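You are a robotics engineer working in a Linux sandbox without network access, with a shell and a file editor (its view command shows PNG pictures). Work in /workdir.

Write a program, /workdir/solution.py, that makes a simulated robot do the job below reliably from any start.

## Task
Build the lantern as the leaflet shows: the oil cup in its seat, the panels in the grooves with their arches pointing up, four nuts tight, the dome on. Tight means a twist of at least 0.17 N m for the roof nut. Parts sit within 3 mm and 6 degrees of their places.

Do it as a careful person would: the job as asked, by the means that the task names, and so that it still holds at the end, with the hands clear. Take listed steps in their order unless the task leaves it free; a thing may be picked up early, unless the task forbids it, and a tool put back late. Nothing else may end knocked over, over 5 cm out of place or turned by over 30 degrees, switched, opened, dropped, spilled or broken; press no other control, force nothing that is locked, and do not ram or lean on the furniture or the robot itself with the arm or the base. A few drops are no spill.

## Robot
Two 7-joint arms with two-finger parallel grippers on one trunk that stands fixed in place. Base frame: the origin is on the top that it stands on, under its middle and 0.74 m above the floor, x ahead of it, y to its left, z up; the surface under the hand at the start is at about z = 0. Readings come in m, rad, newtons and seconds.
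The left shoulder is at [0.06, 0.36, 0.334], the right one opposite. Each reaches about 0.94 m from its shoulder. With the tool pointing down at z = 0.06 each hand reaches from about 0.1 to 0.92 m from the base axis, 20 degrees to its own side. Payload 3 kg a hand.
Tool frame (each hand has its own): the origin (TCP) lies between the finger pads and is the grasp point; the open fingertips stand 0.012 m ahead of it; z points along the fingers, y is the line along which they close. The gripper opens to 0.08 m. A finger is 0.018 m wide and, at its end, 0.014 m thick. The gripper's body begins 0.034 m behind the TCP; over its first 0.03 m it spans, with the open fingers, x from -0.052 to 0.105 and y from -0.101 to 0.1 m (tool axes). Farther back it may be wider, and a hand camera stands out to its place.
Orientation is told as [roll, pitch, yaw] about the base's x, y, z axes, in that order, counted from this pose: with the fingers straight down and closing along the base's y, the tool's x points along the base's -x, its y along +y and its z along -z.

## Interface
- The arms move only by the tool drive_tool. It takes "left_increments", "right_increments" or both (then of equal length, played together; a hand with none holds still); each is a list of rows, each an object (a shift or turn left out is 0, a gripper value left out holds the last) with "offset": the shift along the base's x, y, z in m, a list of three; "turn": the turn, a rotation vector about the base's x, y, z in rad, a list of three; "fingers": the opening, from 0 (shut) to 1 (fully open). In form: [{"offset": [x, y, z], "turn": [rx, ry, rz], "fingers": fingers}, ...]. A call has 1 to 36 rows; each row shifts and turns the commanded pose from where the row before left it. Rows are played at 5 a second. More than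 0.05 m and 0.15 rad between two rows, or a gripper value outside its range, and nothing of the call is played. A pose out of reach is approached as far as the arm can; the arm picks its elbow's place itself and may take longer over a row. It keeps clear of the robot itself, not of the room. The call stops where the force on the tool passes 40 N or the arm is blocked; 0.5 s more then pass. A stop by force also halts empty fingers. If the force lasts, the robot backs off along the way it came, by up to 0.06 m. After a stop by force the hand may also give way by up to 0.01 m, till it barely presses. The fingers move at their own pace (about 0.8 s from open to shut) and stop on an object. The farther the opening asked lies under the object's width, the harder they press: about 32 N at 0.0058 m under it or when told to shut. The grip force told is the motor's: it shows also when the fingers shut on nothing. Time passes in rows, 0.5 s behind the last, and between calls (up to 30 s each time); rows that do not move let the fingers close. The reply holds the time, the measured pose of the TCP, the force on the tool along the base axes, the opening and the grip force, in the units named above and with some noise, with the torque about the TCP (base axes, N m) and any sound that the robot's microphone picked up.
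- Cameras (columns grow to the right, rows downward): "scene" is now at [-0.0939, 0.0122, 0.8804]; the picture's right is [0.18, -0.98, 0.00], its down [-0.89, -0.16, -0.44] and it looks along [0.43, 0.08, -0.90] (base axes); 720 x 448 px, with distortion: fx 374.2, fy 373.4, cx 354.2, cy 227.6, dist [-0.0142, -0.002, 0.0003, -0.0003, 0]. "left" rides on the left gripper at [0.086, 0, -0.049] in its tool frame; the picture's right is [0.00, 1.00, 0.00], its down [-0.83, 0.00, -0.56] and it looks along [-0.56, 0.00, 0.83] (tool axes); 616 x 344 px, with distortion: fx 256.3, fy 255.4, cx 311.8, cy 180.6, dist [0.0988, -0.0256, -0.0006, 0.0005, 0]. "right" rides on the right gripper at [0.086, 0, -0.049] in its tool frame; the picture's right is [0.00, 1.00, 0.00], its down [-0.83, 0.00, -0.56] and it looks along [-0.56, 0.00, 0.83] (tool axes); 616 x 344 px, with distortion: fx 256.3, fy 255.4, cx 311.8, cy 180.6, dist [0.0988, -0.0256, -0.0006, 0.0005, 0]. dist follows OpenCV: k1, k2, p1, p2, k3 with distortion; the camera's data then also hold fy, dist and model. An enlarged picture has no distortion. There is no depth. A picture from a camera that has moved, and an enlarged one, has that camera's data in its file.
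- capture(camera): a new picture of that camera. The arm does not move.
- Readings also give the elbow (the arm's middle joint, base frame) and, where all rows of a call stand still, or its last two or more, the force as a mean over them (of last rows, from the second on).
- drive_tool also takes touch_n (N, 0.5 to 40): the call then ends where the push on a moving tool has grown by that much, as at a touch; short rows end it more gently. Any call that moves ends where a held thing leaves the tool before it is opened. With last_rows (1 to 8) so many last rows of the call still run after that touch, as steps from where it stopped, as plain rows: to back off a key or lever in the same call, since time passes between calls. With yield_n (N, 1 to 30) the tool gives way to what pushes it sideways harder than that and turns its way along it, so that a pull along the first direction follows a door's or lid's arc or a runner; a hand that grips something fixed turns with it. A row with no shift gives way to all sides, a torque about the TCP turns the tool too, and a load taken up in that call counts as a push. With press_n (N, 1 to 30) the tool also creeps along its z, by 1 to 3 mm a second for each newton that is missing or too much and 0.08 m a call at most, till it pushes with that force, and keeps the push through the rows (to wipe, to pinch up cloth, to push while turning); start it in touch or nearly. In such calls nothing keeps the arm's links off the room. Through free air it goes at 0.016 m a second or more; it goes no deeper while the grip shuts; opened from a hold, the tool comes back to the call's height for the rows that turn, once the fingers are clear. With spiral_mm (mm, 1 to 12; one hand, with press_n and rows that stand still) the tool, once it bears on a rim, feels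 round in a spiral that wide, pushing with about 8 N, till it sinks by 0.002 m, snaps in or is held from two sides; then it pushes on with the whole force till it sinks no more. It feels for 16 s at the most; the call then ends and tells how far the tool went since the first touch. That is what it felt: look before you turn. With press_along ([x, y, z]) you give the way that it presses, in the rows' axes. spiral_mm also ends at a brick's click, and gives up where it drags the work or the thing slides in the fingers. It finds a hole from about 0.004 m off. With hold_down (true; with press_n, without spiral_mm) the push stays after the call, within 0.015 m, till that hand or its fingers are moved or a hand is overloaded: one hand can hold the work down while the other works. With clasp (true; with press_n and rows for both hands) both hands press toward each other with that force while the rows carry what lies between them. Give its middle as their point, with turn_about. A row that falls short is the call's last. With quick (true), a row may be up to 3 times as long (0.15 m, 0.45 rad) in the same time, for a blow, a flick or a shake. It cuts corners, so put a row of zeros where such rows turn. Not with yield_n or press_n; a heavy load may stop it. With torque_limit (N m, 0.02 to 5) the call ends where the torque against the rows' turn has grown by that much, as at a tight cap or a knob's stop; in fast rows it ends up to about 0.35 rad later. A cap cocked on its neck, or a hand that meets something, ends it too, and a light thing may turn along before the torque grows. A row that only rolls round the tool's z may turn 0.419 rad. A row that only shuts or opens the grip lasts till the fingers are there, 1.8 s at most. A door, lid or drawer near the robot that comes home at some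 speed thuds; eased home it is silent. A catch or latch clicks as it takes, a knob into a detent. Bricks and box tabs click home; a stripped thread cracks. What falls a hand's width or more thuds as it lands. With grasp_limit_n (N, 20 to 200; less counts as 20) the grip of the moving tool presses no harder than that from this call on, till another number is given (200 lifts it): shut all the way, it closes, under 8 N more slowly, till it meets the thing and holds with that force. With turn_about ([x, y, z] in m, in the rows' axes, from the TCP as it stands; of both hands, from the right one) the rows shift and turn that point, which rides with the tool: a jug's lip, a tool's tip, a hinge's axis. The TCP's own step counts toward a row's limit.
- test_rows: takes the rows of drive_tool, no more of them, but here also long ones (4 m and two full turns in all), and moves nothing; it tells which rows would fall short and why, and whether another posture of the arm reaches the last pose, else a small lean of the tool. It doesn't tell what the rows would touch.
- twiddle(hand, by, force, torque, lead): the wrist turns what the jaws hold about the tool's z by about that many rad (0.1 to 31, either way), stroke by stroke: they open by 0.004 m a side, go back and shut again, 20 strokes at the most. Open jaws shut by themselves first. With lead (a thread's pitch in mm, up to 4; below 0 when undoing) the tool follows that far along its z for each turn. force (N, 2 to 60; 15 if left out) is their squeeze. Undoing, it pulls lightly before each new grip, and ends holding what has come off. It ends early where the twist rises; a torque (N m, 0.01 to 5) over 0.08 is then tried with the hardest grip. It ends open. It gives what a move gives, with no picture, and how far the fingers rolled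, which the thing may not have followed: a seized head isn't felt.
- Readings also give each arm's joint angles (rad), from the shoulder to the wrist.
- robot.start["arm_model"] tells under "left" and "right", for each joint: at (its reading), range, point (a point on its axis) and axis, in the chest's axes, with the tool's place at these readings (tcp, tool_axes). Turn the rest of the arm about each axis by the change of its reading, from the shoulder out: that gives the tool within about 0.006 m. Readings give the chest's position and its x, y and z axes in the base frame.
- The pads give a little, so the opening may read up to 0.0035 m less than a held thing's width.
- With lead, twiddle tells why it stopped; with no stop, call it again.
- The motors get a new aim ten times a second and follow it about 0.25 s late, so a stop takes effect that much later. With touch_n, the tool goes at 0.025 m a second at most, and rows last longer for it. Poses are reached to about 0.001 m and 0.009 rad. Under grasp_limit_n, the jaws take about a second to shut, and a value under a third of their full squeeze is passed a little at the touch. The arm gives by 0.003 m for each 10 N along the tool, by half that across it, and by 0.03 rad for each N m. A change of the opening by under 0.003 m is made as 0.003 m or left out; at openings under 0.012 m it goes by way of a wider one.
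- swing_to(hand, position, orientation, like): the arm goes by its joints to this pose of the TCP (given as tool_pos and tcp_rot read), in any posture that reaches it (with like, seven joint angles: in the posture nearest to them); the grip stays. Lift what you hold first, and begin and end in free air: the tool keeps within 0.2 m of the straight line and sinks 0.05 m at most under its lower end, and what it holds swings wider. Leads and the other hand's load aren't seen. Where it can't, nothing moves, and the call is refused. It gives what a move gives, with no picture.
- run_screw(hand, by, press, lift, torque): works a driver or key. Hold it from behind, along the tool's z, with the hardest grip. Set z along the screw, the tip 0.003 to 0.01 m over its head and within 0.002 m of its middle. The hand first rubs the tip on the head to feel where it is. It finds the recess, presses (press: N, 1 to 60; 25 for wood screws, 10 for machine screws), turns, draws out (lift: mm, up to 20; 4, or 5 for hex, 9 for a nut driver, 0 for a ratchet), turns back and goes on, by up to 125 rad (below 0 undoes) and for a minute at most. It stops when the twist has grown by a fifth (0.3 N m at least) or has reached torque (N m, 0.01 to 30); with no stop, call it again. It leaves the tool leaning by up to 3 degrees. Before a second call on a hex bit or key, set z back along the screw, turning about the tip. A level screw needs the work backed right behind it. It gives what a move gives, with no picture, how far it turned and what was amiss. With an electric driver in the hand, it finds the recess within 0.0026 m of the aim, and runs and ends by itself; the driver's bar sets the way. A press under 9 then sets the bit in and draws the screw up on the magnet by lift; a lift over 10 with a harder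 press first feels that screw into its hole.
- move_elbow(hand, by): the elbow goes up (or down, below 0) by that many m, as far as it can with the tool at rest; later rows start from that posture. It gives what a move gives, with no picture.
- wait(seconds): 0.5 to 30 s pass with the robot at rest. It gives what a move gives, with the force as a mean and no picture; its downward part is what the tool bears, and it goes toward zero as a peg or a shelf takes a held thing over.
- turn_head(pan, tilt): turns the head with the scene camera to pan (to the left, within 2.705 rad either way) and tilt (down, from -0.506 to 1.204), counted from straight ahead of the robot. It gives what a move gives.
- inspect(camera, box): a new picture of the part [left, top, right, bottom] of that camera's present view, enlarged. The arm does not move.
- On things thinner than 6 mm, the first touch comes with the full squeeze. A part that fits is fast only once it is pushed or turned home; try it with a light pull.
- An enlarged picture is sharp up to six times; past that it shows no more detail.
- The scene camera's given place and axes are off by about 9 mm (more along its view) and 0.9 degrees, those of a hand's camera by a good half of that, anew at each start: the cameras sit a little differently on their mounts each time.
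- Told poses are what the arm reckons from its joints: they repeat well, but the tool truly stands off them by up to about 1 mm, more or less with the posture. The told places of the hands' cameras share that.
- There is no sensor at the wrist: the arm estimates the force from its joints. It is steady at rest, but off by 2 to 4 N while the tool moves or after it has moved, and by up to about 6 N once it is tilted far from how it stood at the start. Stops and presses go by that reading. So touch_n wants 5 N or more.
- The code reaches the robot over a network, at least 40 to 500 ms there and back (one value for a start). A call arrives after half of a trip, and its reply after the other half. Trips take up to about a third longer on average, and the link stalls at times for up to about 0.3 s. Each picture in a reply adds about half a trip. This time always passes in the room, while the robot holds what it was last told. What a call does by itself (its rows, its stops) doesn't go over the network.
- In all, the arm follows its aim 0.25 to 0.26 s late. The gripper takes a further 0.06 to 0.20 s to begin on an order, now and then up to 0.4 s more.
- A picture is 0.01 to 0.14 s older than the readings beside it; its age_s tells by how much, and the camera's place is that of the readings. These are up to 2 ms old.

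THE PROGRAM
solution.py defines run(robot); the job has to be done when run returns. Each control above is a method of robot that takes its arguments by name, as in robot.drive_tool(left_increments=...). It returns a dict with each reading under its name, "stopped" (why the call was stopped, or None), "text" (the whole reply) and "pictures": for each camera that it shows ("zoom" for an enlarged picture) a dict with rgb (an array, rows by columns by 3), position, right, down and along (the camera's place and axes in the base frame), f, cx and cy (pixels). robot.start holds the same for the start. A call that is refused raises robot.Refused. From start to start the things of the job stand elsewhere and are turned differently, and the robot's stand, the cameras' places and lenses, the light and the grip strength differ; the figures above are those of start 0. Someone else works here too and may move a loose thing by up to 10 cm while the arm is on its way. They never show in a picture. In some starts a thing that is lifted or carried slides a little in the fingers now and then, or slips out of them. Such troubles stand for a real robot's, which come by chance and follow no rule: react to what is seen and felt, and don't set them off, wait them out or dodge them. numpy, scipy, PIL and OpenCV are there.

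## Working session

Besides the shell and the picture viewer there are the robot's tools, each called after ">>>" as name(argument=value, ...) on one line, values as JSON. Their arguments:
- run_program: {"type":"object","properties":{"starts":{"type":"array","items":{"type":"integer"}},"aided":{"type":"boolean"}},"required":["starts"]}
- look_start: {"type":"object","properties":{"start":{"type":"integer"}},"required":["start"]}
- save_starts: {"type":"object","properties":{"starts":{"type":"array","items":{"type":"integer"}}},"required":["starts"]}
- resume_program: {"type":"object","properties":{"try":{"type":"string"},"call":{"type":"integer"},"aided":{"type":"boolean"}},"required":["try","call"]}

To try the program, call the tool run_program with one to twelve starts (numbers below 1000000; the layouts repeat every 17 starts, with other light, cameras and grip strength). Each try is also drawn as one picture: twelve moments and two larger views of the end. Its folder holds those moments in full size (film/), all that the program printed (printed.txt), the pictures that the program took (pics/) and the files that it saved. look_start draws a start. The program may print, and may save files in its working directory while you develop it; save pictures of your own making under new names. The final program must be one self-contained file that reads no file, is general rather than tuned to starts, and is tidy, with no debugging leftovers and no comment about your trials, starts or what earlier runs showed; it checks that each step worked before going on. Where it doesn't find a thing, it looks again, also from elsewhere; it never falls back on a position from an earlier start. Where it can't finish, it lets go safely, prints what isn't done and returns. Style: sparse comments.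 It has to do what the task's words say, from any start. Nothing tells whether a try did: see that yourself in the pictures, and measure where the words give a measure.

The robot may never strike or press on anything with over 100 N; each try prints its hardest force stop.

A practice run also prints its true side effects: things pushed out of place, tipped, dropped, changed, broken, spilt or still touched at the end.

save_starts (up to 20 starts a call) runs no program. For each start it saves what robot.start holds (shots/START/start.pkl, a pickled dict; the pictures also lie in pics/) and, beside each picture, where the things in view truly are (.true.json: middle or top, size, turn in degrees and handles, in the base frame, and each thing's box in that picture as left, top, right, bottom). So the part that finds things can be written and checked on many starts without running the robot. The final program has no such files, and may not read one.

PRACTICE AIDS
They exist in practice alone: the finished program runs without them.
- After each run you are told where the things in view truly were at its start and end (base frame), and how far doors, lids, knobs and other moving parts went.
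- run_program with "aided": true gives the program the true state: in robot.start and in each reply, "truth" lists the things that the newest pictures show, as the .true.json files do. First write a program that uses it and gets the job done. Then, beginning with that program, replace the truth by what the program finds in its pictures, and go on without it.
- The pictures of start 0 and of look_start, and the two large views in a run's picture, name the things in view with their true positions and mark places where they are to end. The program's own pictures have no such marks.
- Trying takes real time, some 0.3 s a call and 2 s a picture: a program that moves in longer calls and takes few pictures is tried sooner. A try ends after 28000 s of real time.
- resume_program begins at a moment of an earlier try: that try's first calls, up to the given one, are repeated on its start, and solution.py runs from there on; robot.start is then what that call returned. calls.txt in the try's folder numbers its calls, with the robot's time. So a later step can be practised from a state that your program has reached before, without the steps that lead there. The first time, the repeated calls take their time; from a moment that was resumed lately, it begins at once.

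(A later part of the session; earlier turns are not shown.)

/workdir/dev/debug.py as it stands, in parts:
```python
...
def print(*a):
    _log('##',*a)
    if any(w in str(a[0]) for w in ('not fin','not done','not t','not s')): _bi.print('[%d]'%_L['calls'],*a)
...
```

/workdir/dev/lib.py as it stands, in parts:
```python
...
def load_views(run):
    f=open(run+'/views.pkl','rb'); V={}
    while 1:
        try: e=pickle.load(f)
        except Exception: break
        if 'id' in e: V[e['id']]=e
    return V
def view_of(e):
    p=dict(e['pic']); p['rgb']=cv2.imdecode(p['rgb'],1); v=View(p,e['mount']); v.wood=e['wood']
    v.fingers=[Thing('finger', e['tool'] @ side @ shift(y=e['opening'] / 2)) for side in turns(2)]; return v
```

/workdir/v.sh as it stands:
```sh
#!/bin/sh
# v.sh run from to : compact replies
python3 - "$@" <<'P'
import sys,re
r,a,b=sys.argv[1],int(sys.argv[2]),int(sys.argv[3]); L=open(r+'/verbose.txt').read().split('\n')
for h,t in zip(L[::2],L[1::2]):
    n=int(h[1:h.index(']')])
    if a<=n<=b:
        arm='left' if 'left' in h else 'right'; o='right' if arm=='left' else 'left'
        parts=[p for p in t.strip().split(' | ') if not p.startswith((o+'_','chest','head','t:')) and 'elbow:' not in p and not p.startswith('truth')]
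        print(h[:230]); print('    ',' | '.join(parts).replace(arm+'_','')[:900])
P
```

View /workdir/v/a.png

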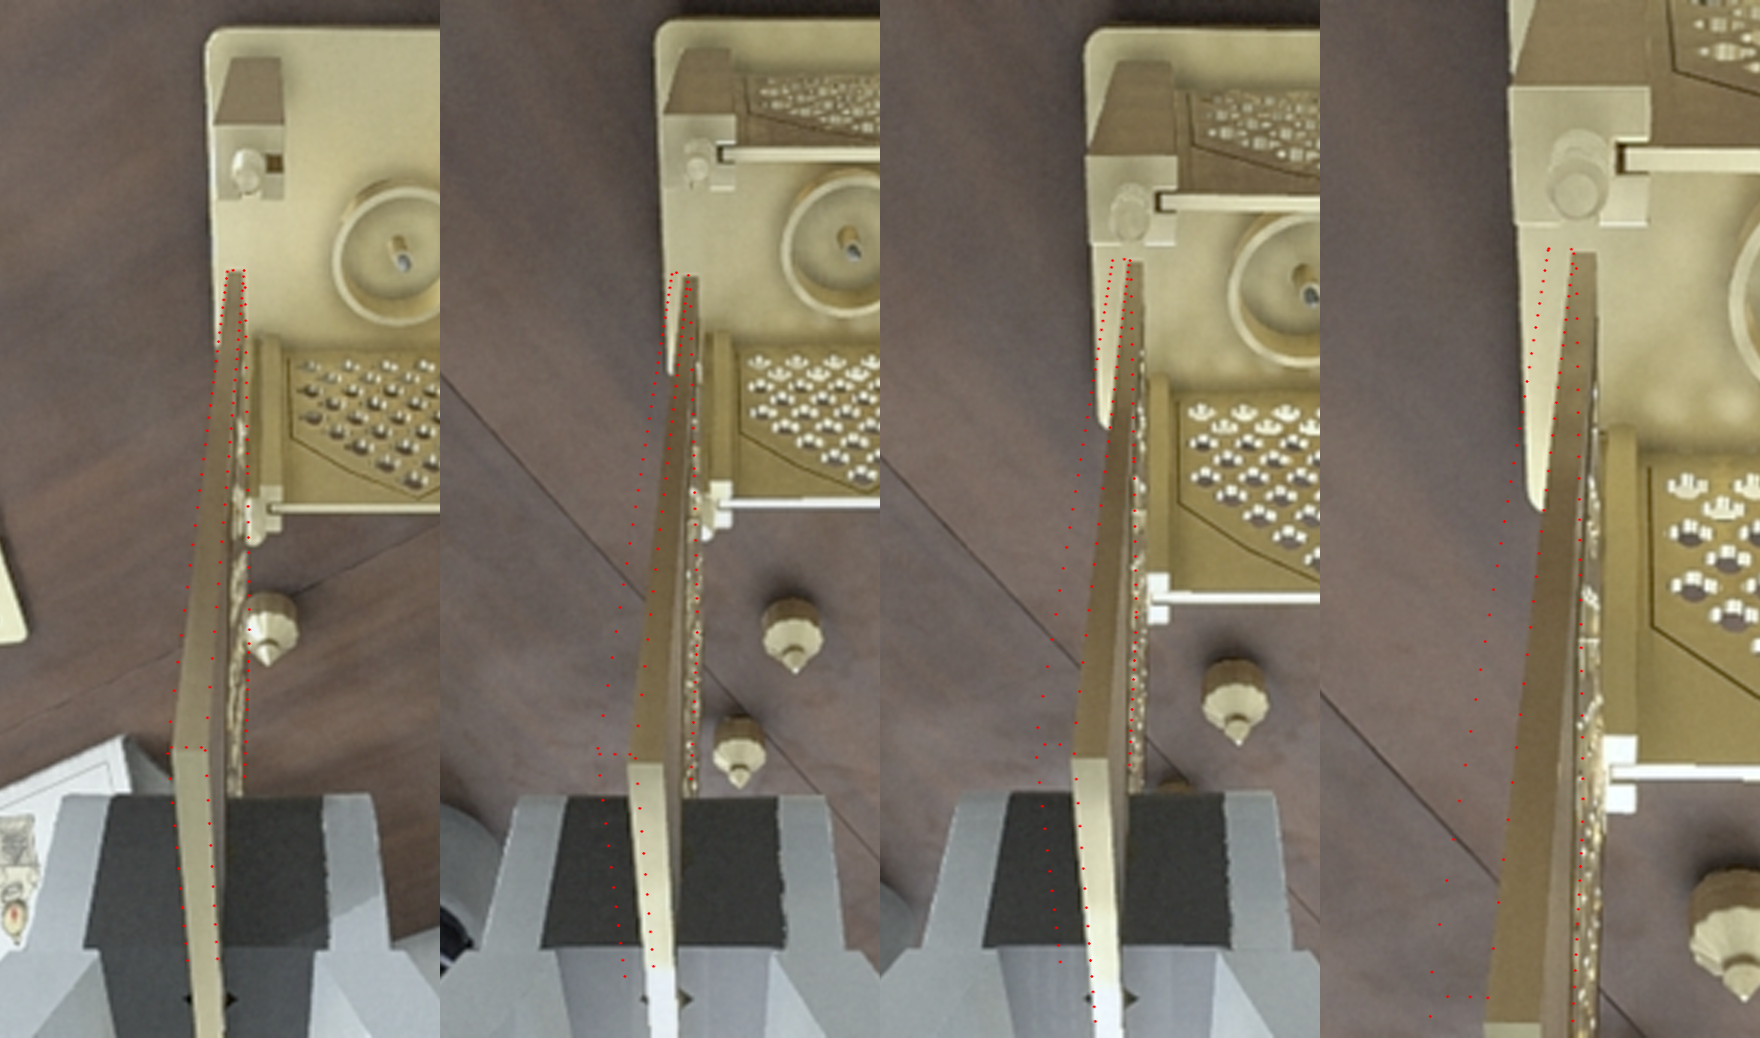

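```bash
cd /workdir; python3 - <<'P'
exec(open('/workdir/dev/lib.py').read())
V=load_views('runs/040_start64')
for i in (499,501,516,530,532,533,542):
    e=V[i]; v=view_of(e); M=inv(e['tool'])@v.pose
    h=[p for k,p,h in e['state'] if h==e['arm']]
    print(i,e['arm'],(M[:3,3]*1000).round(2),(Rotation.from_matrix(M[:3,:3]).as_rotvec()*1000).round(1),round(v.focal,1),v.centre.round(1),e['opening'],[(inv(e['tool'])@p)[1,:3].round(4).tolist() for p in h])
P
./v.sh runs/040_start64 517 529 | cut -c1-260 | grep -v '^\[52[3-7]'
```

```text
499 left [ 81.31   5.3  -43.96] [-471.1 -470.2 1513.5] 290.1 [285.8 166.4] 0.0021 [[-0.0, -1.0, 0.0]]
501 left [ 81.54   5.37 -43.88] [-471.7 -471.7 1513.7] 291.9 [284.2 165.3] 0.0021 [[0.0083, -1.0, 0.0034]]
516 left [ 81.34   5.8  -43.52] [-471.9 -472.3 1515. ] 363.5 [328.  141.8] 0.0201 []
530 left [ 81.51   6.94 -43.69] [-474.2 -473.4 1513.8] 288.3 [288.4 167.4] 0.0021 [[-0.0, -1.0, -0.0]]
532 left [ 81.54   6.83 -44.15] [-473.2 -472.4 1514.1] 293.7 [282.6 164.1] 0.0021 [[0.0086, -1.0, 0.0024]]
533 left [ 81.49   6.75 -44.25] [-472.7 -472.4 1514.2] 456.1 [328.3 203.5] 0.0021 [[0.0116, -0.9999, 0.0033]]
[517] drive_tool {'left_increments': '1 rows sum [ 4.8   2.86 -9.7 ] [-1.08  2.53 -0.14] []'} 
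     tool_pos: [0.51, 0.424, 0.1096] | tcp_rot: [-0.045, 0.003, -1.178] | contact_force: [-1.0, 1.6, 0.4] | wrist_torque: [-0.14, 0.06, -0.03] | opening: 0.0201 | grasp_force: 0.1 | joint angles: [-0.058, 0.175, -0.08, 2.522, 0.047, 0.492, -1.356] | left joint
[518] drive_tool {'left_increments': '6 rows sum [ -0.97  -0.45 -20.71] [-0.27  0.2   0.49] []', 'touch_n': 7} 
     tool_pos: [0.5095, 0.4238, 0.089] | tcp_rot: [-0.047, -0.005, -1.168] | contact_force: [-1.3, 1.4, 0.9] | wrist_torque: [0.1, -0.07, 0.02] | opening: 0.0201 | grasp_force: 0.0 | joint angles: [-0.07, 0.23, -0.066, 2.52, 0.077, 0.438, -1.374] | left joints
[519] drive_tool {'left_increments': '1 rows sum [0 0 0] [0. 0. 0.] [0.0]'} 
     tool_pos: [0.5093, 0.4237, 0.0891] | tcp_rot: [-0.049, -0.005, -1.168] | contact_force: [-2.2, 1.1, 1.3] | mean force: [-1.64, 1.27, 1.12] | wrist_torque: [0.08, -0.04, 0.03] | opening: 0.0021 | grasp_force: 20.1 | joint angles: [-0.07, 0.23, -0.066, 2.51
[520] drive_tool {'left_increments': '2 rows sum [0. 0. 4.] [0. 0. 0.] []'} 
     tool_pos: [0.5092, 0.4239, 0.0925] | tcp_rot: [-0.047, -0.005, -1.17] | contact_force: [-1.1, 1.6, -0.5] | wrist_torque: [0.03, -0.02, -0.12] | opening: 0.0021 | grasp_force: 19.6 | joint angles: [-0.068, 0.22, -0.068, 2.522, 0.075, 0.447, -1.372] | left 
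[521] drive_tool {'left_increments': '4 rows sum [ 0.  0. 16.] [0. 0. 0.] []'} 
     tool_pos: [0.5087, 0.4238, 0.1085] | tcp_rot: [-0.047, -0.005, -1.17] | contact_force: [0.0, 1.3, 0.1] | wrist_torque: [0.07, 0.14, 0.12] | opening: 0.0021 | grasp_force: 20.1 | joint angles: [-0.066, 0.175, -0.072, 2.525, 0.065, 0.487, -1.363] | left joi
[522] drive_tool {'left_increments': '3 rows sum [ 0.  0. 85.] [0. 0. 0.] []'} 
     tool_pos: [0.5084, 0.424, 0.1936] | tcp_rot: [-0.052, -0.004, -1.168] | contact_force: [-0.2, 1.6, -1.6] | wrist_torque: [-0.03, 0.16, 0.03] | opening: 0.0021 | grasp_force: 20.2 | joint angles: [-0.066, -0.037, -0.08, 2.503, 0.021, 0.726, -1.33] | left j
     tool_pos: [0.5085, 0.4239, 0.1934] | tcp_rot: [-0.052, -0.004, -1.168] | contact_force: [-0.3, 1.4, -1.7] | mean force: [-0.27, 1.5, -1.63] | wrist_torque: [-0.01, 0.15, 0.02] | opening: 0.0021 | grasp_force: 20.2 | joint angles: [-0.066, -0.037, -0.08, 2
     tool_pos: [0.5086, 0.4239, 0.1955] | tcp_rot: [-0.052, -0.004, -1.168] | contact_force: [-0.1, 1.3, -1.5] | wrist_torque: [0.04, 0.13, -0.06] | opening: 0.0021 | grasp_force: 20.3 | joint angles: [-0.066, -0.04, -0.08, 2.501, 0.021, 0.73, -1.33] | left jo
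     tool_pos: [0.509, 0.4239, 0.2139] | tcp_rot: [-0.052, -0.004, -1.168] | contact_force: [-0.4, 0.4, -0.4] | wrist_torque: [0.05, 0.2, -0.07] | opening: 0.0021 | grasp_force: 20.2 | joint angles: [-0.066, -0.079, -0.08, 2.487, 0.016, 0.78, -1.325] | left jo
     tool_pos: [0.5086, 0.4238, 0.2193] | tcp_rot: [-0.052, -0.004, -1.168] | contact_force: [-0.2, 0.9, -0.4] | wrist_torque: [-0.04, 0.2, -0.03] | opening: 0.0021 | grasp_force: 20.2 | joint angles: [-0.066, -0.089, -0.08, 2.484, 0.014, 0.798, -1.325] | left
     tool_pos: [0.3313, -0.3599, 0.6142] | tcp_rot: [0.002, -0.002, -0.197] | contact_force: [2.2, 0.3, 1.9] | mean force: [2.32, 0.58, 1.69] | wrist_torque: [0.15, 0.18, 0.04] | opening: 0.0798 | grasp_force: 0.1 | joint angles: [-0.002, -0.75, 0.0, 2.0, 0.00
[528] swing_to {'hand': 'left', 'position': [0.434, 0.311, 0.272], 'orientation': [0.015, 0.075, -1.605], 'like': [0.641, -0.502, -0.485, 2.683, -0.377, 0.944, -1.17]} 
     tool_pos: [0.4337, 0.3113, 0.273] | tcp_rot: [0.019, 0.073, -1.607] | contact_force: [-0.4, 0.8, -0.5] | wrist_torque: [0.02, 0.13, -0.02] | opening: 0.0021 | grasp_force: 19.8 | joint angles: [0.656, -0.511, -0.501, 2.686, -0.391, 0.944, -1.162]
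[529] swing_to {'hand': 'left', 'position': [0.324, 0.202, 0.236], 'orientation': [0.0, -0.0, -2.137], 'like': [1.348, -0.916, -0.891, 2.882, -0.768, 1.092, -1.015]} 
     tool_pos: [0.3234, 0.2017, 0.236] | tcp_rot: [0.0, -0.003, -2.138] | contact_force: [0.0, 1.0, -0.7] | wrist_torque: [0.03, 0.14, 0.19] | opening: 0.0021 | grasp_force: 20.1 | joint angles: [1.309, -0.885, -0.855, 2.889, -0.728, 1.059, -1.049]Traceback (most recent call last):
  File "<stdin>", line 4, in <module>
KeyError: 542
```

```bash
cd /workdir; cat > dev/q6.py <<'P'
exec(open('/workdir/dev/lib.py').read())
for run in sys.argv[1:]:
    V=load_views(run)
    for arm in('left','right'):
        E=[e for e in V.values() if e['arm']==arm]
        if len(E)<20: continue
        X=[];W=[]
        for e in E:
            p=e['pic']; C=inv(e['tool'])@np.r_[p['position'],1]; X.append(C[:3]); W.append(e['tool'][:3,:3])
        X=np.array(X)*1000; W=np.array(W)
        # model: rigid + offset fixed in the world
        A=np.concatenate([np.tile(np.eye(3),(len(X),1,1)),W.swapaxes(1,2)],2).reshape(-1,6); x=np.linalg.lstsq(A,X.ravel(),rcond=1e-2)[0]
        print(run,arm,len(X),'mean',X.mean(0),'sd',X.std(0),'range',np.ptp(X,axis=0),'| world offset',x[3:],'res',(X.ravel()-A@x).reshape(-1,3).std(0))
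P
python3 dev/q6.py runs/039_start6[0-7] runs/040_start64
```

```text
runs/039_start60 left 65 mean [ 85.73  -0.21 -49.09] sd [0.52 0.51 0.29] range [2.03 2.2  1.73] | world offset [-0.52 -0.55  0.1 ] res [0.2  0.2  0.26]
runs/039_start60 right 61 mean [ 86.04  -0.09 -48.69] sd [0.37 0.49 0.35] range [1.73 2.26 2.7 ] | world offset [ 0.28 -0.42 -0.17] res [0.22 0.32 0.34]
runs/039_start61 left 91 mean [ 86.05   0.18 -49.05] sd [0.65 0.56 0.29] range [2.58 2.4  1.72] | world offset [0.65 0.56 0.11] res [0.21 0.23 0.22]
runs/039_start61 right 70 mean [ 85.8    0.15 -48.6 ] sd [0.36 0.43 0.39] range [1.5  2.14 2.34] | world offset [-0.24  0.43 24.35] res [0.22 0.26 0.39]
runs/039_start62 left 32 mean [ 85.78  -0.04 -49.07] sd [0.38 0.32 0.19] range [1.34 1.3  0.8 ] | world offset [ 0.43 -0.21  0.09] res [0.15 0.17 0.19]
runs/039_start62 right 110 mean [ 85.91   0.06 -48.75] sd [0.3  0.31 0.29] range [1.65 1.46 1.7 ] | world offset [ 0.16  0.27 -0.22] res [0.2  0.2  0.28]
runs/039_start63 left 93 mean [ 85.85  -0.22 -48.98] sd [0.51 0.53 0.33] range [2.2  2.7  2.88] | world offset [-0.44 -0.52  0.23] res [0.25 0.25 0.31]
runs/039_start63 right 75 mean [ 86.13   0.01 -48.76] sd [0.33 0.33 0.24] range [1.33 1.39 1.4 ] | world offset [ 0.29 -0.27 -0.02] res [0.21 0.21 0.23]
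runs/039_start64 left 78 mean [ 85.85   0.04 -49.09] sd [0.6  0.65 0.27] range [2.3  2.21 1.74] | world offset [ 0.3  -0.82  0.18] res [0.2  0.2  0.19]
runs/039_start64 right 120 mean [ 85.97  -0.17 -48.69] sd [0.4  0.43 0.25] range [1.91 2.48 1.43] | world offset [ 0.52  0.03 -0.24] res [0.19 0.23 0.23]
runs/039_start65 left 110 mean [ 85.92  -0.24 -48.97] sd [0.6  0.68 0.42] range [2.24 3.39 2.88] | world offset [-0.84 -0.22  0.01] res [0.24 0.3  0.39]
runs/039_start65 right 36 mean [ 85.96  -0.31 -48.58] sd [0.29 0.39 0.33] range [0.99 1.71 2.16] | world offset [-0.04 -0.49 -0.26] res [0.21 0.24 0.29]
runs/039_start66 left 70 mean [ 86.16  -0.03 -48.98] sd [0.42 0.45 0.26] range [1.67 1.72 1.49] | world offset [-0.05  0.6   0.09] res [0.14 0.21 0.21]
runs/039_start66 right 66 mean [ 85.87   0.   -48.69] sd [0.38 0.31 0.28] range [1.76 1.47 1.4 ] | world offset [-0.45  0.06 -0.38] res [0.21 0.16 0.26]
runs/039_start67 left 75 mean [ 85.79  -0.16 -49.1 ] sd [0.37 0.46 0.26] range [1.8  2.12 1.32] | world offset [-0.02 -0.53  0.18] res [0.26 0.23 0.24]
runs/039_start67 right 63 mean [ 86.02  -0.1  -48.74] sd [0.37 0.31 0.23] range [1.44 1.36 1.04] | world offset [ 0.38 -0.13 -0.33] res [0.19 0.17 0.22]
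runs/040_start64 left 50 mean [ 85.52   0.31 -49.05] sd [0.47 0.57 0.33] range [2.08 2.02 1.64] | world offset [ 0.24 -0.84 -0.06] res [0.21 0.26 0.22]
runs/040_start64 right 39 mean [ 86.    -0.08 -48.62] sd [0.39 0.41 0.22] range [1.54 1.44 0.93] | world offset [ 0.51  0.02 -0.04] res [0.19 0.2  0.22]
```

```bash
cd /workdir && wc -l src/*.py && cat src/a_math.py && cat mk.sh
```

```text
    69 src/a_math.py
   211 src/b_shapes.py
   393 src/c_vision.py
   302 src/d_arm.py
   157 src/e_cell.py
   376 src/f_job.py
   513 src/g_job.py
  2021 total
"""Builds the lantern: oil cup, posts, panels, roof, nuts, dome.

Poses are 4 x 4 matrices in the base frame. Parts are found and measured by fitting their
shapes to the hand cameras' pictures; arm, grasp and posture are chosen with a collision model.
"""
from collections import namedtuple
from itertools import product

import cv2
import numpy as np
from numpy.linalg import inv, norm
from scipy.sparse.csgraph import dijkstra
from scipy.spatial import ConvexHull
from scipy.spatial.distance import cdist
from scipy.spatial.transform import Rotation

MM = 0.001
DEG = np.pi / 180
SAME = np.eye(4)
FINGERS_DOWN = np.diag([-1., 1., -1., 1.])
RANDOM = np.random.default_rng(0)


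class Trouble(Exception):
    """A step did not go as it should."""


def shift(x=0., y=0., z=0.):
    pose = np.eye(4)
    pose[:3, 3] = x, y, z
    return pose


def spin(x=0., y=0., z=0.):
    pose = np.eye(4)
    pose[:3, :3] = Rotation.from_rotvec([x, y, z]).as_matrix()
    return pose


def frame(position, axes):
    pose = shift(*position)
    pose[:3, :3] = Rotation.from_matrix(np.transpose(axes)).as_matrix()
    return pose


def apply(pose, points):
    return points @ pose[:3, :3].T + pose[:3, 3]


def unit(vectors):
    return vectors / np.maximum(norm(vectors, axis=-1, keepdims=True), 1e-12)


def gap(start, goal):
    """Shift and rotation vector that lead from one pose to another."""
    turn = goal[..., :3, :3] @ np.swapaxes(start[..., :3, :3], -1, -2)
    return goal[..., :3, 3] - start[..., :3, 3], Rotation.from_matrix(turn).as_rotvec()


def heading(vector):
    return np.arctan2(vector[1], vector[0])


def tilt_of(tools):
    return np.arccos(np.clip(-tools[..., 2, 2], -1, 1))


def turns(count):
    return [spin(z=2 * np.pi * k / count) for k in range(count)]
#!/bin/sh
cd /workdir; if [ "$1" = final ]; then cat src/*.py > solution.py; else cat src/*.py dev/debug.py $1 > solution.py; fi; python3 -m py_compile solution.py
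```

```bash
cd /workdir && cat src/d_arm.py
```

```text
# ---------------------------------------------------------------- arms

REST = np.array([0, -0.75, 0, 2., 0, np.pi - 1.25, 0])
# The most that each joint turns in one swing.
PACES = np.array([1, 1, 1, 1.2, 1.2, 1.2, 3])


def hand_balls(opening):
    """Balls (x, y, z, radius) that fill the hand in the tool frame; the fingers come first."""
    half = opening / MM / 2
    balls = [(x, side * (half + out), z, r) for side in (-1, 1)
             for x, out, z, r in ((-2, 7, 4.5, 7.5), (2, 7, 4.5, 7.5), (0, 9, -8, 9), (0, 16, -24, 11))]
    balls += [(0, y, -53, 19) for y in range(-84, 85, 21)] + [(0, y, -76, 31) for y in range(-72, 73, 36)]
    balls += [(93, 0, -63, 14), (70, 0, -74, 20), (42, 0, -76, 22), (-37, 0, -61, 18)]
    return MM * np.array(balls)


def filling(thing):
    """Balls (x, y, z, radius) that fill a part in its own frame."""
    balls = []
    for x, y, _, low, high in thing.shape.bulk:
        half = np.array([x, y, (high - low) / 2])
        radius = np.clip(half.min(), 0.008, 0.015)
        spans = [np.linspace(-1, 1, 1 + int(np.ceil(h / 0.012))) * h for h in np.maximum(half - radius, 0)]
        balls += [(*at + [0, 0, (low + high) / 2], radius) for at in np.stack(np.meshgrid(*spans), -1).reshape(-1, 3)]
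    return np.array(balls)


def placed(poses, balls):
    return balls[:, :3] @ np.swapaxes(poses[..., :3, :3], -1, -2) + poses[..., None, :3, 3]


class Chain:
    """Kinematics of an arm, for many postures at once."""

    def __init__(self, model, chest):
        self.zero = np.array(model['at'])
        self.low, self.high = np.transpose(model['range'])
        self.points, self.axes = np.add(model['point'], chest), unit(np.array(model['axis']))
        self.tip = frame(np.add(model['tcp'], chest), model['tool_axes'])
        self.cross = np.cross(np.eye(3), self.axes[:, None])
        self.mirror = np.sign(self.axes[0, 2]) ** np.arange(1, 8)
        (_, shoulder, _, elbow, wrist, _, flange), a = self.points, self.axes * self.mirror[:, None]
        balls = [(0, shoulder + s * a[1], 0.062) for s in (-0.07, 0, 0.07)]
        balls += [(2, shoulder + s * a[2], 0.062) for s in (0.1, 0.18, 0.25)]
        balls += [(3, elbow + s * a[3], 0.06) for s in (-0.055, 0, 0.055)]
        balls += [(4, wrist - s * a[4] + t * a[5], r) for s, t, r in
                  ((0.3, 0, 0.062), (0.23, 0, 0.06), (0.15, 0.06, 0.045), (0.08, 0.075, 0.045), (0, 0.075, 0.055))]
        balls += [(5, wrist, 0.056)] + [(5, flange - s * a[6], 0.052) for s in (0.135, 0.09, 0.04)]
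        self.link = np.array([ball[0] for ball in balls])
        self.centres = np.array([[*ball[1], 1] for ball in balls])
        self.radii = np.array([ball[2] for ball in balls])

    def links(self, joints):
        angle = (joints - self.zero)[..., None, None]
        turn = np.eye(3) + np.sin(angle) * self.cross + (1 - np.cos(angle)) * (self.cross @ self.cross)
        links = np.tile(SAME, turn.shape[:-2] + (1, 1))
        links[..., :3, :3] = turn
        links[..., :3, 3] = self.points - (turn @ self.points[..., None])[..., 0]
        for k in range(1, 7):
            links[..., k, :, :] = links[..., k - 1, :, :] @ links[..., k, :, :]
        return links

    def tool(self, joints):
        return self.links(joints)[..., 6, :, :] @ self.tip

    def balls(self, joints):
        return (self.links(joints)[..., self.link, :3, :] @ self.centres[..., None])[..., 0]

    def jacobian(self, joints):
        links = self.links(joints)
        tool = links[:, 6] @ self.tip
        axes = (links[..., :3, :3] @ self.axes[..., None])[..., 0]
        points = (links[..., :3, :3] @ self.points[..., None])[..., 0] + links[..., :3, 3]
        return tool, np.concatenate([np.cross(axes, tool[:, None, :3, 3] - points), 0.3 * axes], 2).swapaxes(1, 2)

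    def solve(self, joints, goals, rounds=8):
        """The postures near the given ones that reach the goals, and whether they do."""
        for _ in range(rounds):
            tool, rates = self.jacobian(joints)
            way, turn = gap(tool, goals)
            error = np.c_[way, 0.3 * turn]
            across = rates.swapaxes(1, 2)
            step = (across @ np.linalg.solve(rates @ across + 2e-4 * np.eye(6), error[..., None]))[..., 0]
            step /= np.maximum(1, np.abs(step).max(1, keepdims=True) / 0.5)
            joints = np.clip(joints + step, self.low + 0.05, self.high - 0.05)
        return joints, norm(error, axis=1) < 5e-4

    def guesses(self, goals):
        """A rough posture for each goal, with the elbow swung at random."""
        joints = np.tile([0, 0.1, 0, 2.1, 0, 0.95, 0], (len(goals), 1))
        way = goals[:, :3, 3] - self.points[1]
        swing = RANDOM.normal(0, 0.8, len(goals))
        joints[:, 0], joints[:, 2] = np.arctan2(way[:, 1], way[:, 0]) + swing, -swing
        joints[:, [1, 4]] += RANDOM.normal(0, 0.4, (len(goals), 2))
        joints *= self.mirror
        tools = self.tool(joints)
        joints[:, 6] = self.mirror[6] * np.sum(gap(tools, goals)[1] * tools[:, :3, 2], 1)
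        middle = (self.low[6] + self.high[6]) / 2 + RANDOM.normal(0, 0.4, len(goals))
        joints[:, 6] = (joints[:, 6] - middle + np.pi) % (2 * np.pi) + middle - np.pi
        return np.clip(joints, self.low + 0.1, self.high - 0.1)


class Arm:
    """One arm with its hand and camera."""

    def __init__(self, name, cell):
        self.name, self.cell, self.load = name, cell, []
        self.chain = Chain(cell.readings['arm_model'][name], cell.readings['chest position'])
        self.mount, self.wood, self.barred = SAME, np.zeros(2), []
        self.pinch, self.width, self.patience = None, 0., 0
        self.lens = cell.readings['pictures'][name]
        self.eye = inv(self.pose) @ View(self.lens).pose

    def reading(self, key):
        return np.array(self.cell.readings[f'{self.name}_{key}'])

    @property
    def pose(self):
        pose = shift(*self.reading('tool_pos'))
        pose[:3, :3] = Rotation.from_euler('xyz', self.reading('tcp_rot')).as_matrix()
        return pose @ FINGERS_DOWN

    @property
    def joints(self):
        return self.reading('joint angles')

    @property
    def opening(self):
        return float(self.reading('opening'))

    def look(self, points=None, margin=0.01):
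        """A picture enlarged round the points, or of the whole view."""
        size = np.array(self.lens['rgb'].shape[1::-1])
        low, high = np.zeros(2), size
        if points is not None:
            local = apply(inv(self.pose @ self.eye @ self.mount), points)
            depth = np.maximum(local[:, 2:], 0.02)
            flat = np.vstack([local[:, :2] - margin, local[:, :2] + margin]) / np.vstack([depth, depth])
            pixels = flat * self.lens['f'] + [self.lens['cx'], self.lens['cy']]
            low, high = np.clip([pixels.min(0), pixels.max(0)], 0, size)
            half = size / 2 * np.clip(np.max((high - low) / size), 1 / 6, 1)
            middle = np.clip((low + high) / 2, half, size - half)
            low, high = middle - half, middle + half
        box = [int(round(edge)) for edge in (*low, *high)]
        view = View(self.cell.call('inspect', camera=self.name, box=box)['pictures']['zoom'], self.mount)
        view.wood = self.wood
        view.fingers = [Thing('finger', self.pose @ side @ shift(y=self.opening / 2)) for side in turns(2)]
        return view

    def calibrate(self):
        """Finds how the camera sits on its mount from its view of the open fingers."""
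        self.grip(0.08)
        edges = apply(self.pose, np.vstack([PAD_EDGES, PAD_EDGES * [1, -1, 1]]))
        for _ in range(3):
            view = self.look(edges.reshape(-1, 3), 0.016 if self.mount is SAME else 0.005)
            told = view.pose @ inv(self.mount)
            for spread in np.outer([1, 1 / 2, 1 / 3], [0.01, 0.01, 0.018, 0.03, 0.03, 0.03]):
                move, support = view.align(*view.dots(edges, 500), frame(self.pose[:3, 3], told[:3, :3].T), spread)
                view.pose = inv(move) @ view.pose
            if support > 0.85:
                self.mount = inv(told) @ view.pose
                return
        raise Trouble(f'the {self.name} camera does not show the fingers clearly')

    def drive(self, rows, **options):
        reply = self.cell.call('drive_tool', **{self.name + '_increments': rows}, **options)
        return reply['stopped']

    def grip(self, opening):
        self.drive([{'fingers': min(1., opening / 0.08)}])

    def go(self, goal, step=0.04, opening=None, touch=None):
        """Moves the tool straight to a pose. With touch, tells whether it met something first."""
        way, turn = gap(self.pose, goal)
        count = int(np.clip(np.ceil(max(norm(way) / step, norm(turn) / 0.13)), 1, 36))
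        rows = [{'offset': (way / count).tolist(), 'turn': (turn / count).tolist()} for _ in range(count)]
        if opening is not None:
            rows[0]['fingers'] = min(1., opening / 0.08)
        stopped = self.drive(rows, **({'touch_n': touch} if touch else {}))
        if stopped and touch and 'force' in stopped:
            return True
        way, turn = gap(self.pose, goal)
        if stopped or norm(way) > 0.007 or norm(turn) > 0.04:
            self.barred.append(goal)
            raise Trouble(stopped or f'the {self.name} hand fell short of its goal')
        return False

    def rise(self, height, **options):
        return self.go(shift(z=height) @ self.pose, **options)

    def swing(self, joints):
        """Goes to a posture by the joints; if that is refused, the tool is driven along the first part of the way."""
        pose = self.chain.tool(joints)
        angles = Rotation.from_matrix((pose @ FINGERS_DOWN)[:3, :3]).as_euler('xyz')
        for between in np.linspace(self.joints, joints, 4)[1:]:
            try:
                stopped = self.cell.call('swing_to', hand=self.name, position=pose[:3, 3].tolist(),
                                         orientation=angles.tolist(), like=joints.tolist())['stopped']
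            except Trouble:
                self.go(self.chain.tool(between))
                continue
            apart = norm(self.chain.balls(self.joints) - self.chain.balls(joints), axis=1).max()
            if stopped or apart > 0.06 or abs(self.joints[6] - joints[6]) > 1:
                raise Trouble(stopped or f'the {self.name} arm came to another posture than planned')
            return

    def room(self, joints, boxes, their_joints):
        """Clearances of the arm's balls from the room, from the other arm and from its own upper end."""
        chain, other, hand = self.chain, self.cell.other(self).chain, hand_balls(0.08)
        balls = np.concatenate([chain.balls(joints), placed(chain.tool(joints), hand)], -2)
        theirs = np.vstack([other.balls(their_joints), placed(other.tool(their_joints), hand)])
        radii, links, ends = np.r_[chain.radii, hand[:, 3]], slice(3, -len(hand)), slice(-len(hand) - 7, None)
        room = np.minimum(distance(balls[..., links, :], boxes), balls[..., links, 2]) - radii[links]
        apart = (cdist(balls.reshape(-1, 3), theirs) - radii).min(1).reshape(balls.shape[:-1]) - radii - 0.02
        own = np.min([norm(balls[..., ends, :] - balls[..., [k], :], axis=-1) for k in range(6)], 0) - 0.062
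        own = np.minimum(own, distance(balls[..., ends, :], self.cell.columns)) - radii[ends]
        return np.concatenate([room, apart, own], -1)

    def rate(self, paths, opening, spare=()):
        """Cost of each path of tool poses (inf if it can't be done), and the posture at its last pose."""
        if not len(paths):
            return np.zeros(0), np.zeros((0, 7))
        boxes, hand, chain = self.cell.boxes(spare), hand_balls(opening), self.chain
        spots = placed(paths, hand)
        room = np.minimum(distance(spots, boxes), spots[..., 2]) - hand[:, 3]
        room = np.minimum(room, distance(spots, self.cell.columns) - hand[:, 3] - 0.008)
        room[..., :8] += 0.004 * (spots[..., :8, 2] < 0.03) * (room[..., :8] > 0.002)
        room = room.min((1, 2))
        costs, postures = np.full(len(paths), np.inf), np.zeros((len(paths), 7))
        free = np.flatnonzero(room > 0.002)
        if not len(free):
            return costs, postures
        tries = int(np.clip(500 // len(free), 8, 60))
        index = np.repeat(free, tries)
        joints = chain.solve(chain.guesses(paths[index, 0]), paths[index, 0], 14)[0]
        worst = np.zeros(len(index))
        for k in range(paths.shape[1]):
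            joints, reached = chain.solve(joints, paths[index, k], 6)
            limit = np.minimum(joints - chain.low, chain.high - joints).min(1)
            clear = self.room(joints, boxes, REST).min(1)
            supple = np.linalg.svd(chain.jacobian(joints)[1], compute_uv=False)[:, -1]
            cost = (3 * np.maximum(0.35 - limit, 0) + 15 * np.maximum(0.06 - clear, 0)
                    + 20 * np.maximum(0.09 - supple, 0) + 0.05 * np.sum(joints[:, [2, 4]] ** 2, 1))
            fair = reached & (limit > 0.09) & (clear > 0.01) & (np.abs(joints[:, [2, 4]]).max(1) < 1.7)
            worst = np.maximum(worst, np.where(fair, cost, np.inf))
        worst += 0.03 * np.abs(joints - self.joints)[:, :6].max(1)
        best = np.arange(len(free)) * tries + worst.reshape(-1, tries).argmin(1)
        costs[free], postures[free] = worst[best] + 40 * np.maximum(0.015 - room[free], 0), joints[best]
        for pose in self.barred:
            apart = np.abs(paths - pose)
            costs += 3 * np.any((apart[..., 3].max(-1) < 0.04) & (apart[..., :3].max((-1, -2)) < 0.25), 1)
        return costs, postures

    def route(self, start, goal):
        """The shortest chain of postures between which hand, load and arm stay clear and the tool nearly upright."""
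        chain, boxes, ends = self.chain, self.cell.boxes(), np.array([start, goal])
        balls = np.vstack([hand_balls(self.opening)] + [np.c_[placed(thing.place, filling(thing)), filling(thing)[:, 3]]
                                                        for thing in self.load])

        def room(joints):
            spots = placed(chain.tool(joints), balls)
            return np.c_[np.minimum(distance(spots, boxes + self.cell.columns), spots[..., 2]) - balls[:, 3],
                         self.room(joints, boxes, self.cell.other(self).joints)]

        def clear(joints):
            return np.all(room(joints) > least, 1) & (tilt_of(chain.tool(joints)) < steepest)

        least, steepest = np.minimum(room(ends).min(0) - 0.004, 0.022), tilt_of(chain.tool(ends)).max() + 0.6
        over = np.vstack([chain.solve(ends, shift(z=up) @ chain.tool(ends))[0] for up in (0.05, 0.13)])
        others = over[2] + RANDOM.uniform(0, 1, (200, 1)) * (over[3] - over[2])
        others += RANDOM.uniform(0, 1, (200, 1)) ** 2 * (REST - others) * [1, 1, 1, 1, 1, 1, 0]
        others += RANDOM.uniform(0, 0.4, (200, 1)) * RANDOM.normal(size=(200, 7))
        others = np.vstack([over, np.clip(others, chain.low + 0.15, chain.high - 0.15)])
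        stops = np.vstack([ends, others[clear(others)]])
        lengths, checked = 0.4 + cdist(stops / PACES, stops / PACES), set()
        for _ in range(400):
            before = dijkstra(lengths, indices=1, return_predecessors=True)[1]
            path = [0]
            while path[-1] != 1 and before[0] >= 0:
                path.append(before[path[-1]])
            for a, b in set(zip(path, path[1:])) - checked:
                if clear(np.linspace(stops[a], stops[b], 2 + int(np.abs(stops[b] - stops[a]).max() / 0.04))).all():
                    checked.add((a, b))
                else:
                    lengths[a, b] = lengths[b, a] = np.inf
            if before[0] >= 0 and checked >= set(zip(path, path[1:])):
                return stops[path]
        raise Trouble(f'no clear way for the {self.name} arm')

    def travel(self, goal):
        """Swings to a posture by a clear route."""
        if np.abs(goal - self.joints).max() > 0.02:
            stops = self.route(self.joints, goal)
            for a, b in zip(stops, stops[1:]):
                for joints in np.linspace(a, b, int(np.ceil(np.max(np.abs(b - a) / PACES))) + 1)[1:]:
                    self.swing(joints)

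    def park(self, roll=None):
        self.travel(np.r_[REST[:6], np.clip(self.joints[6], -2.5, 1) if roll is None else roll])
```

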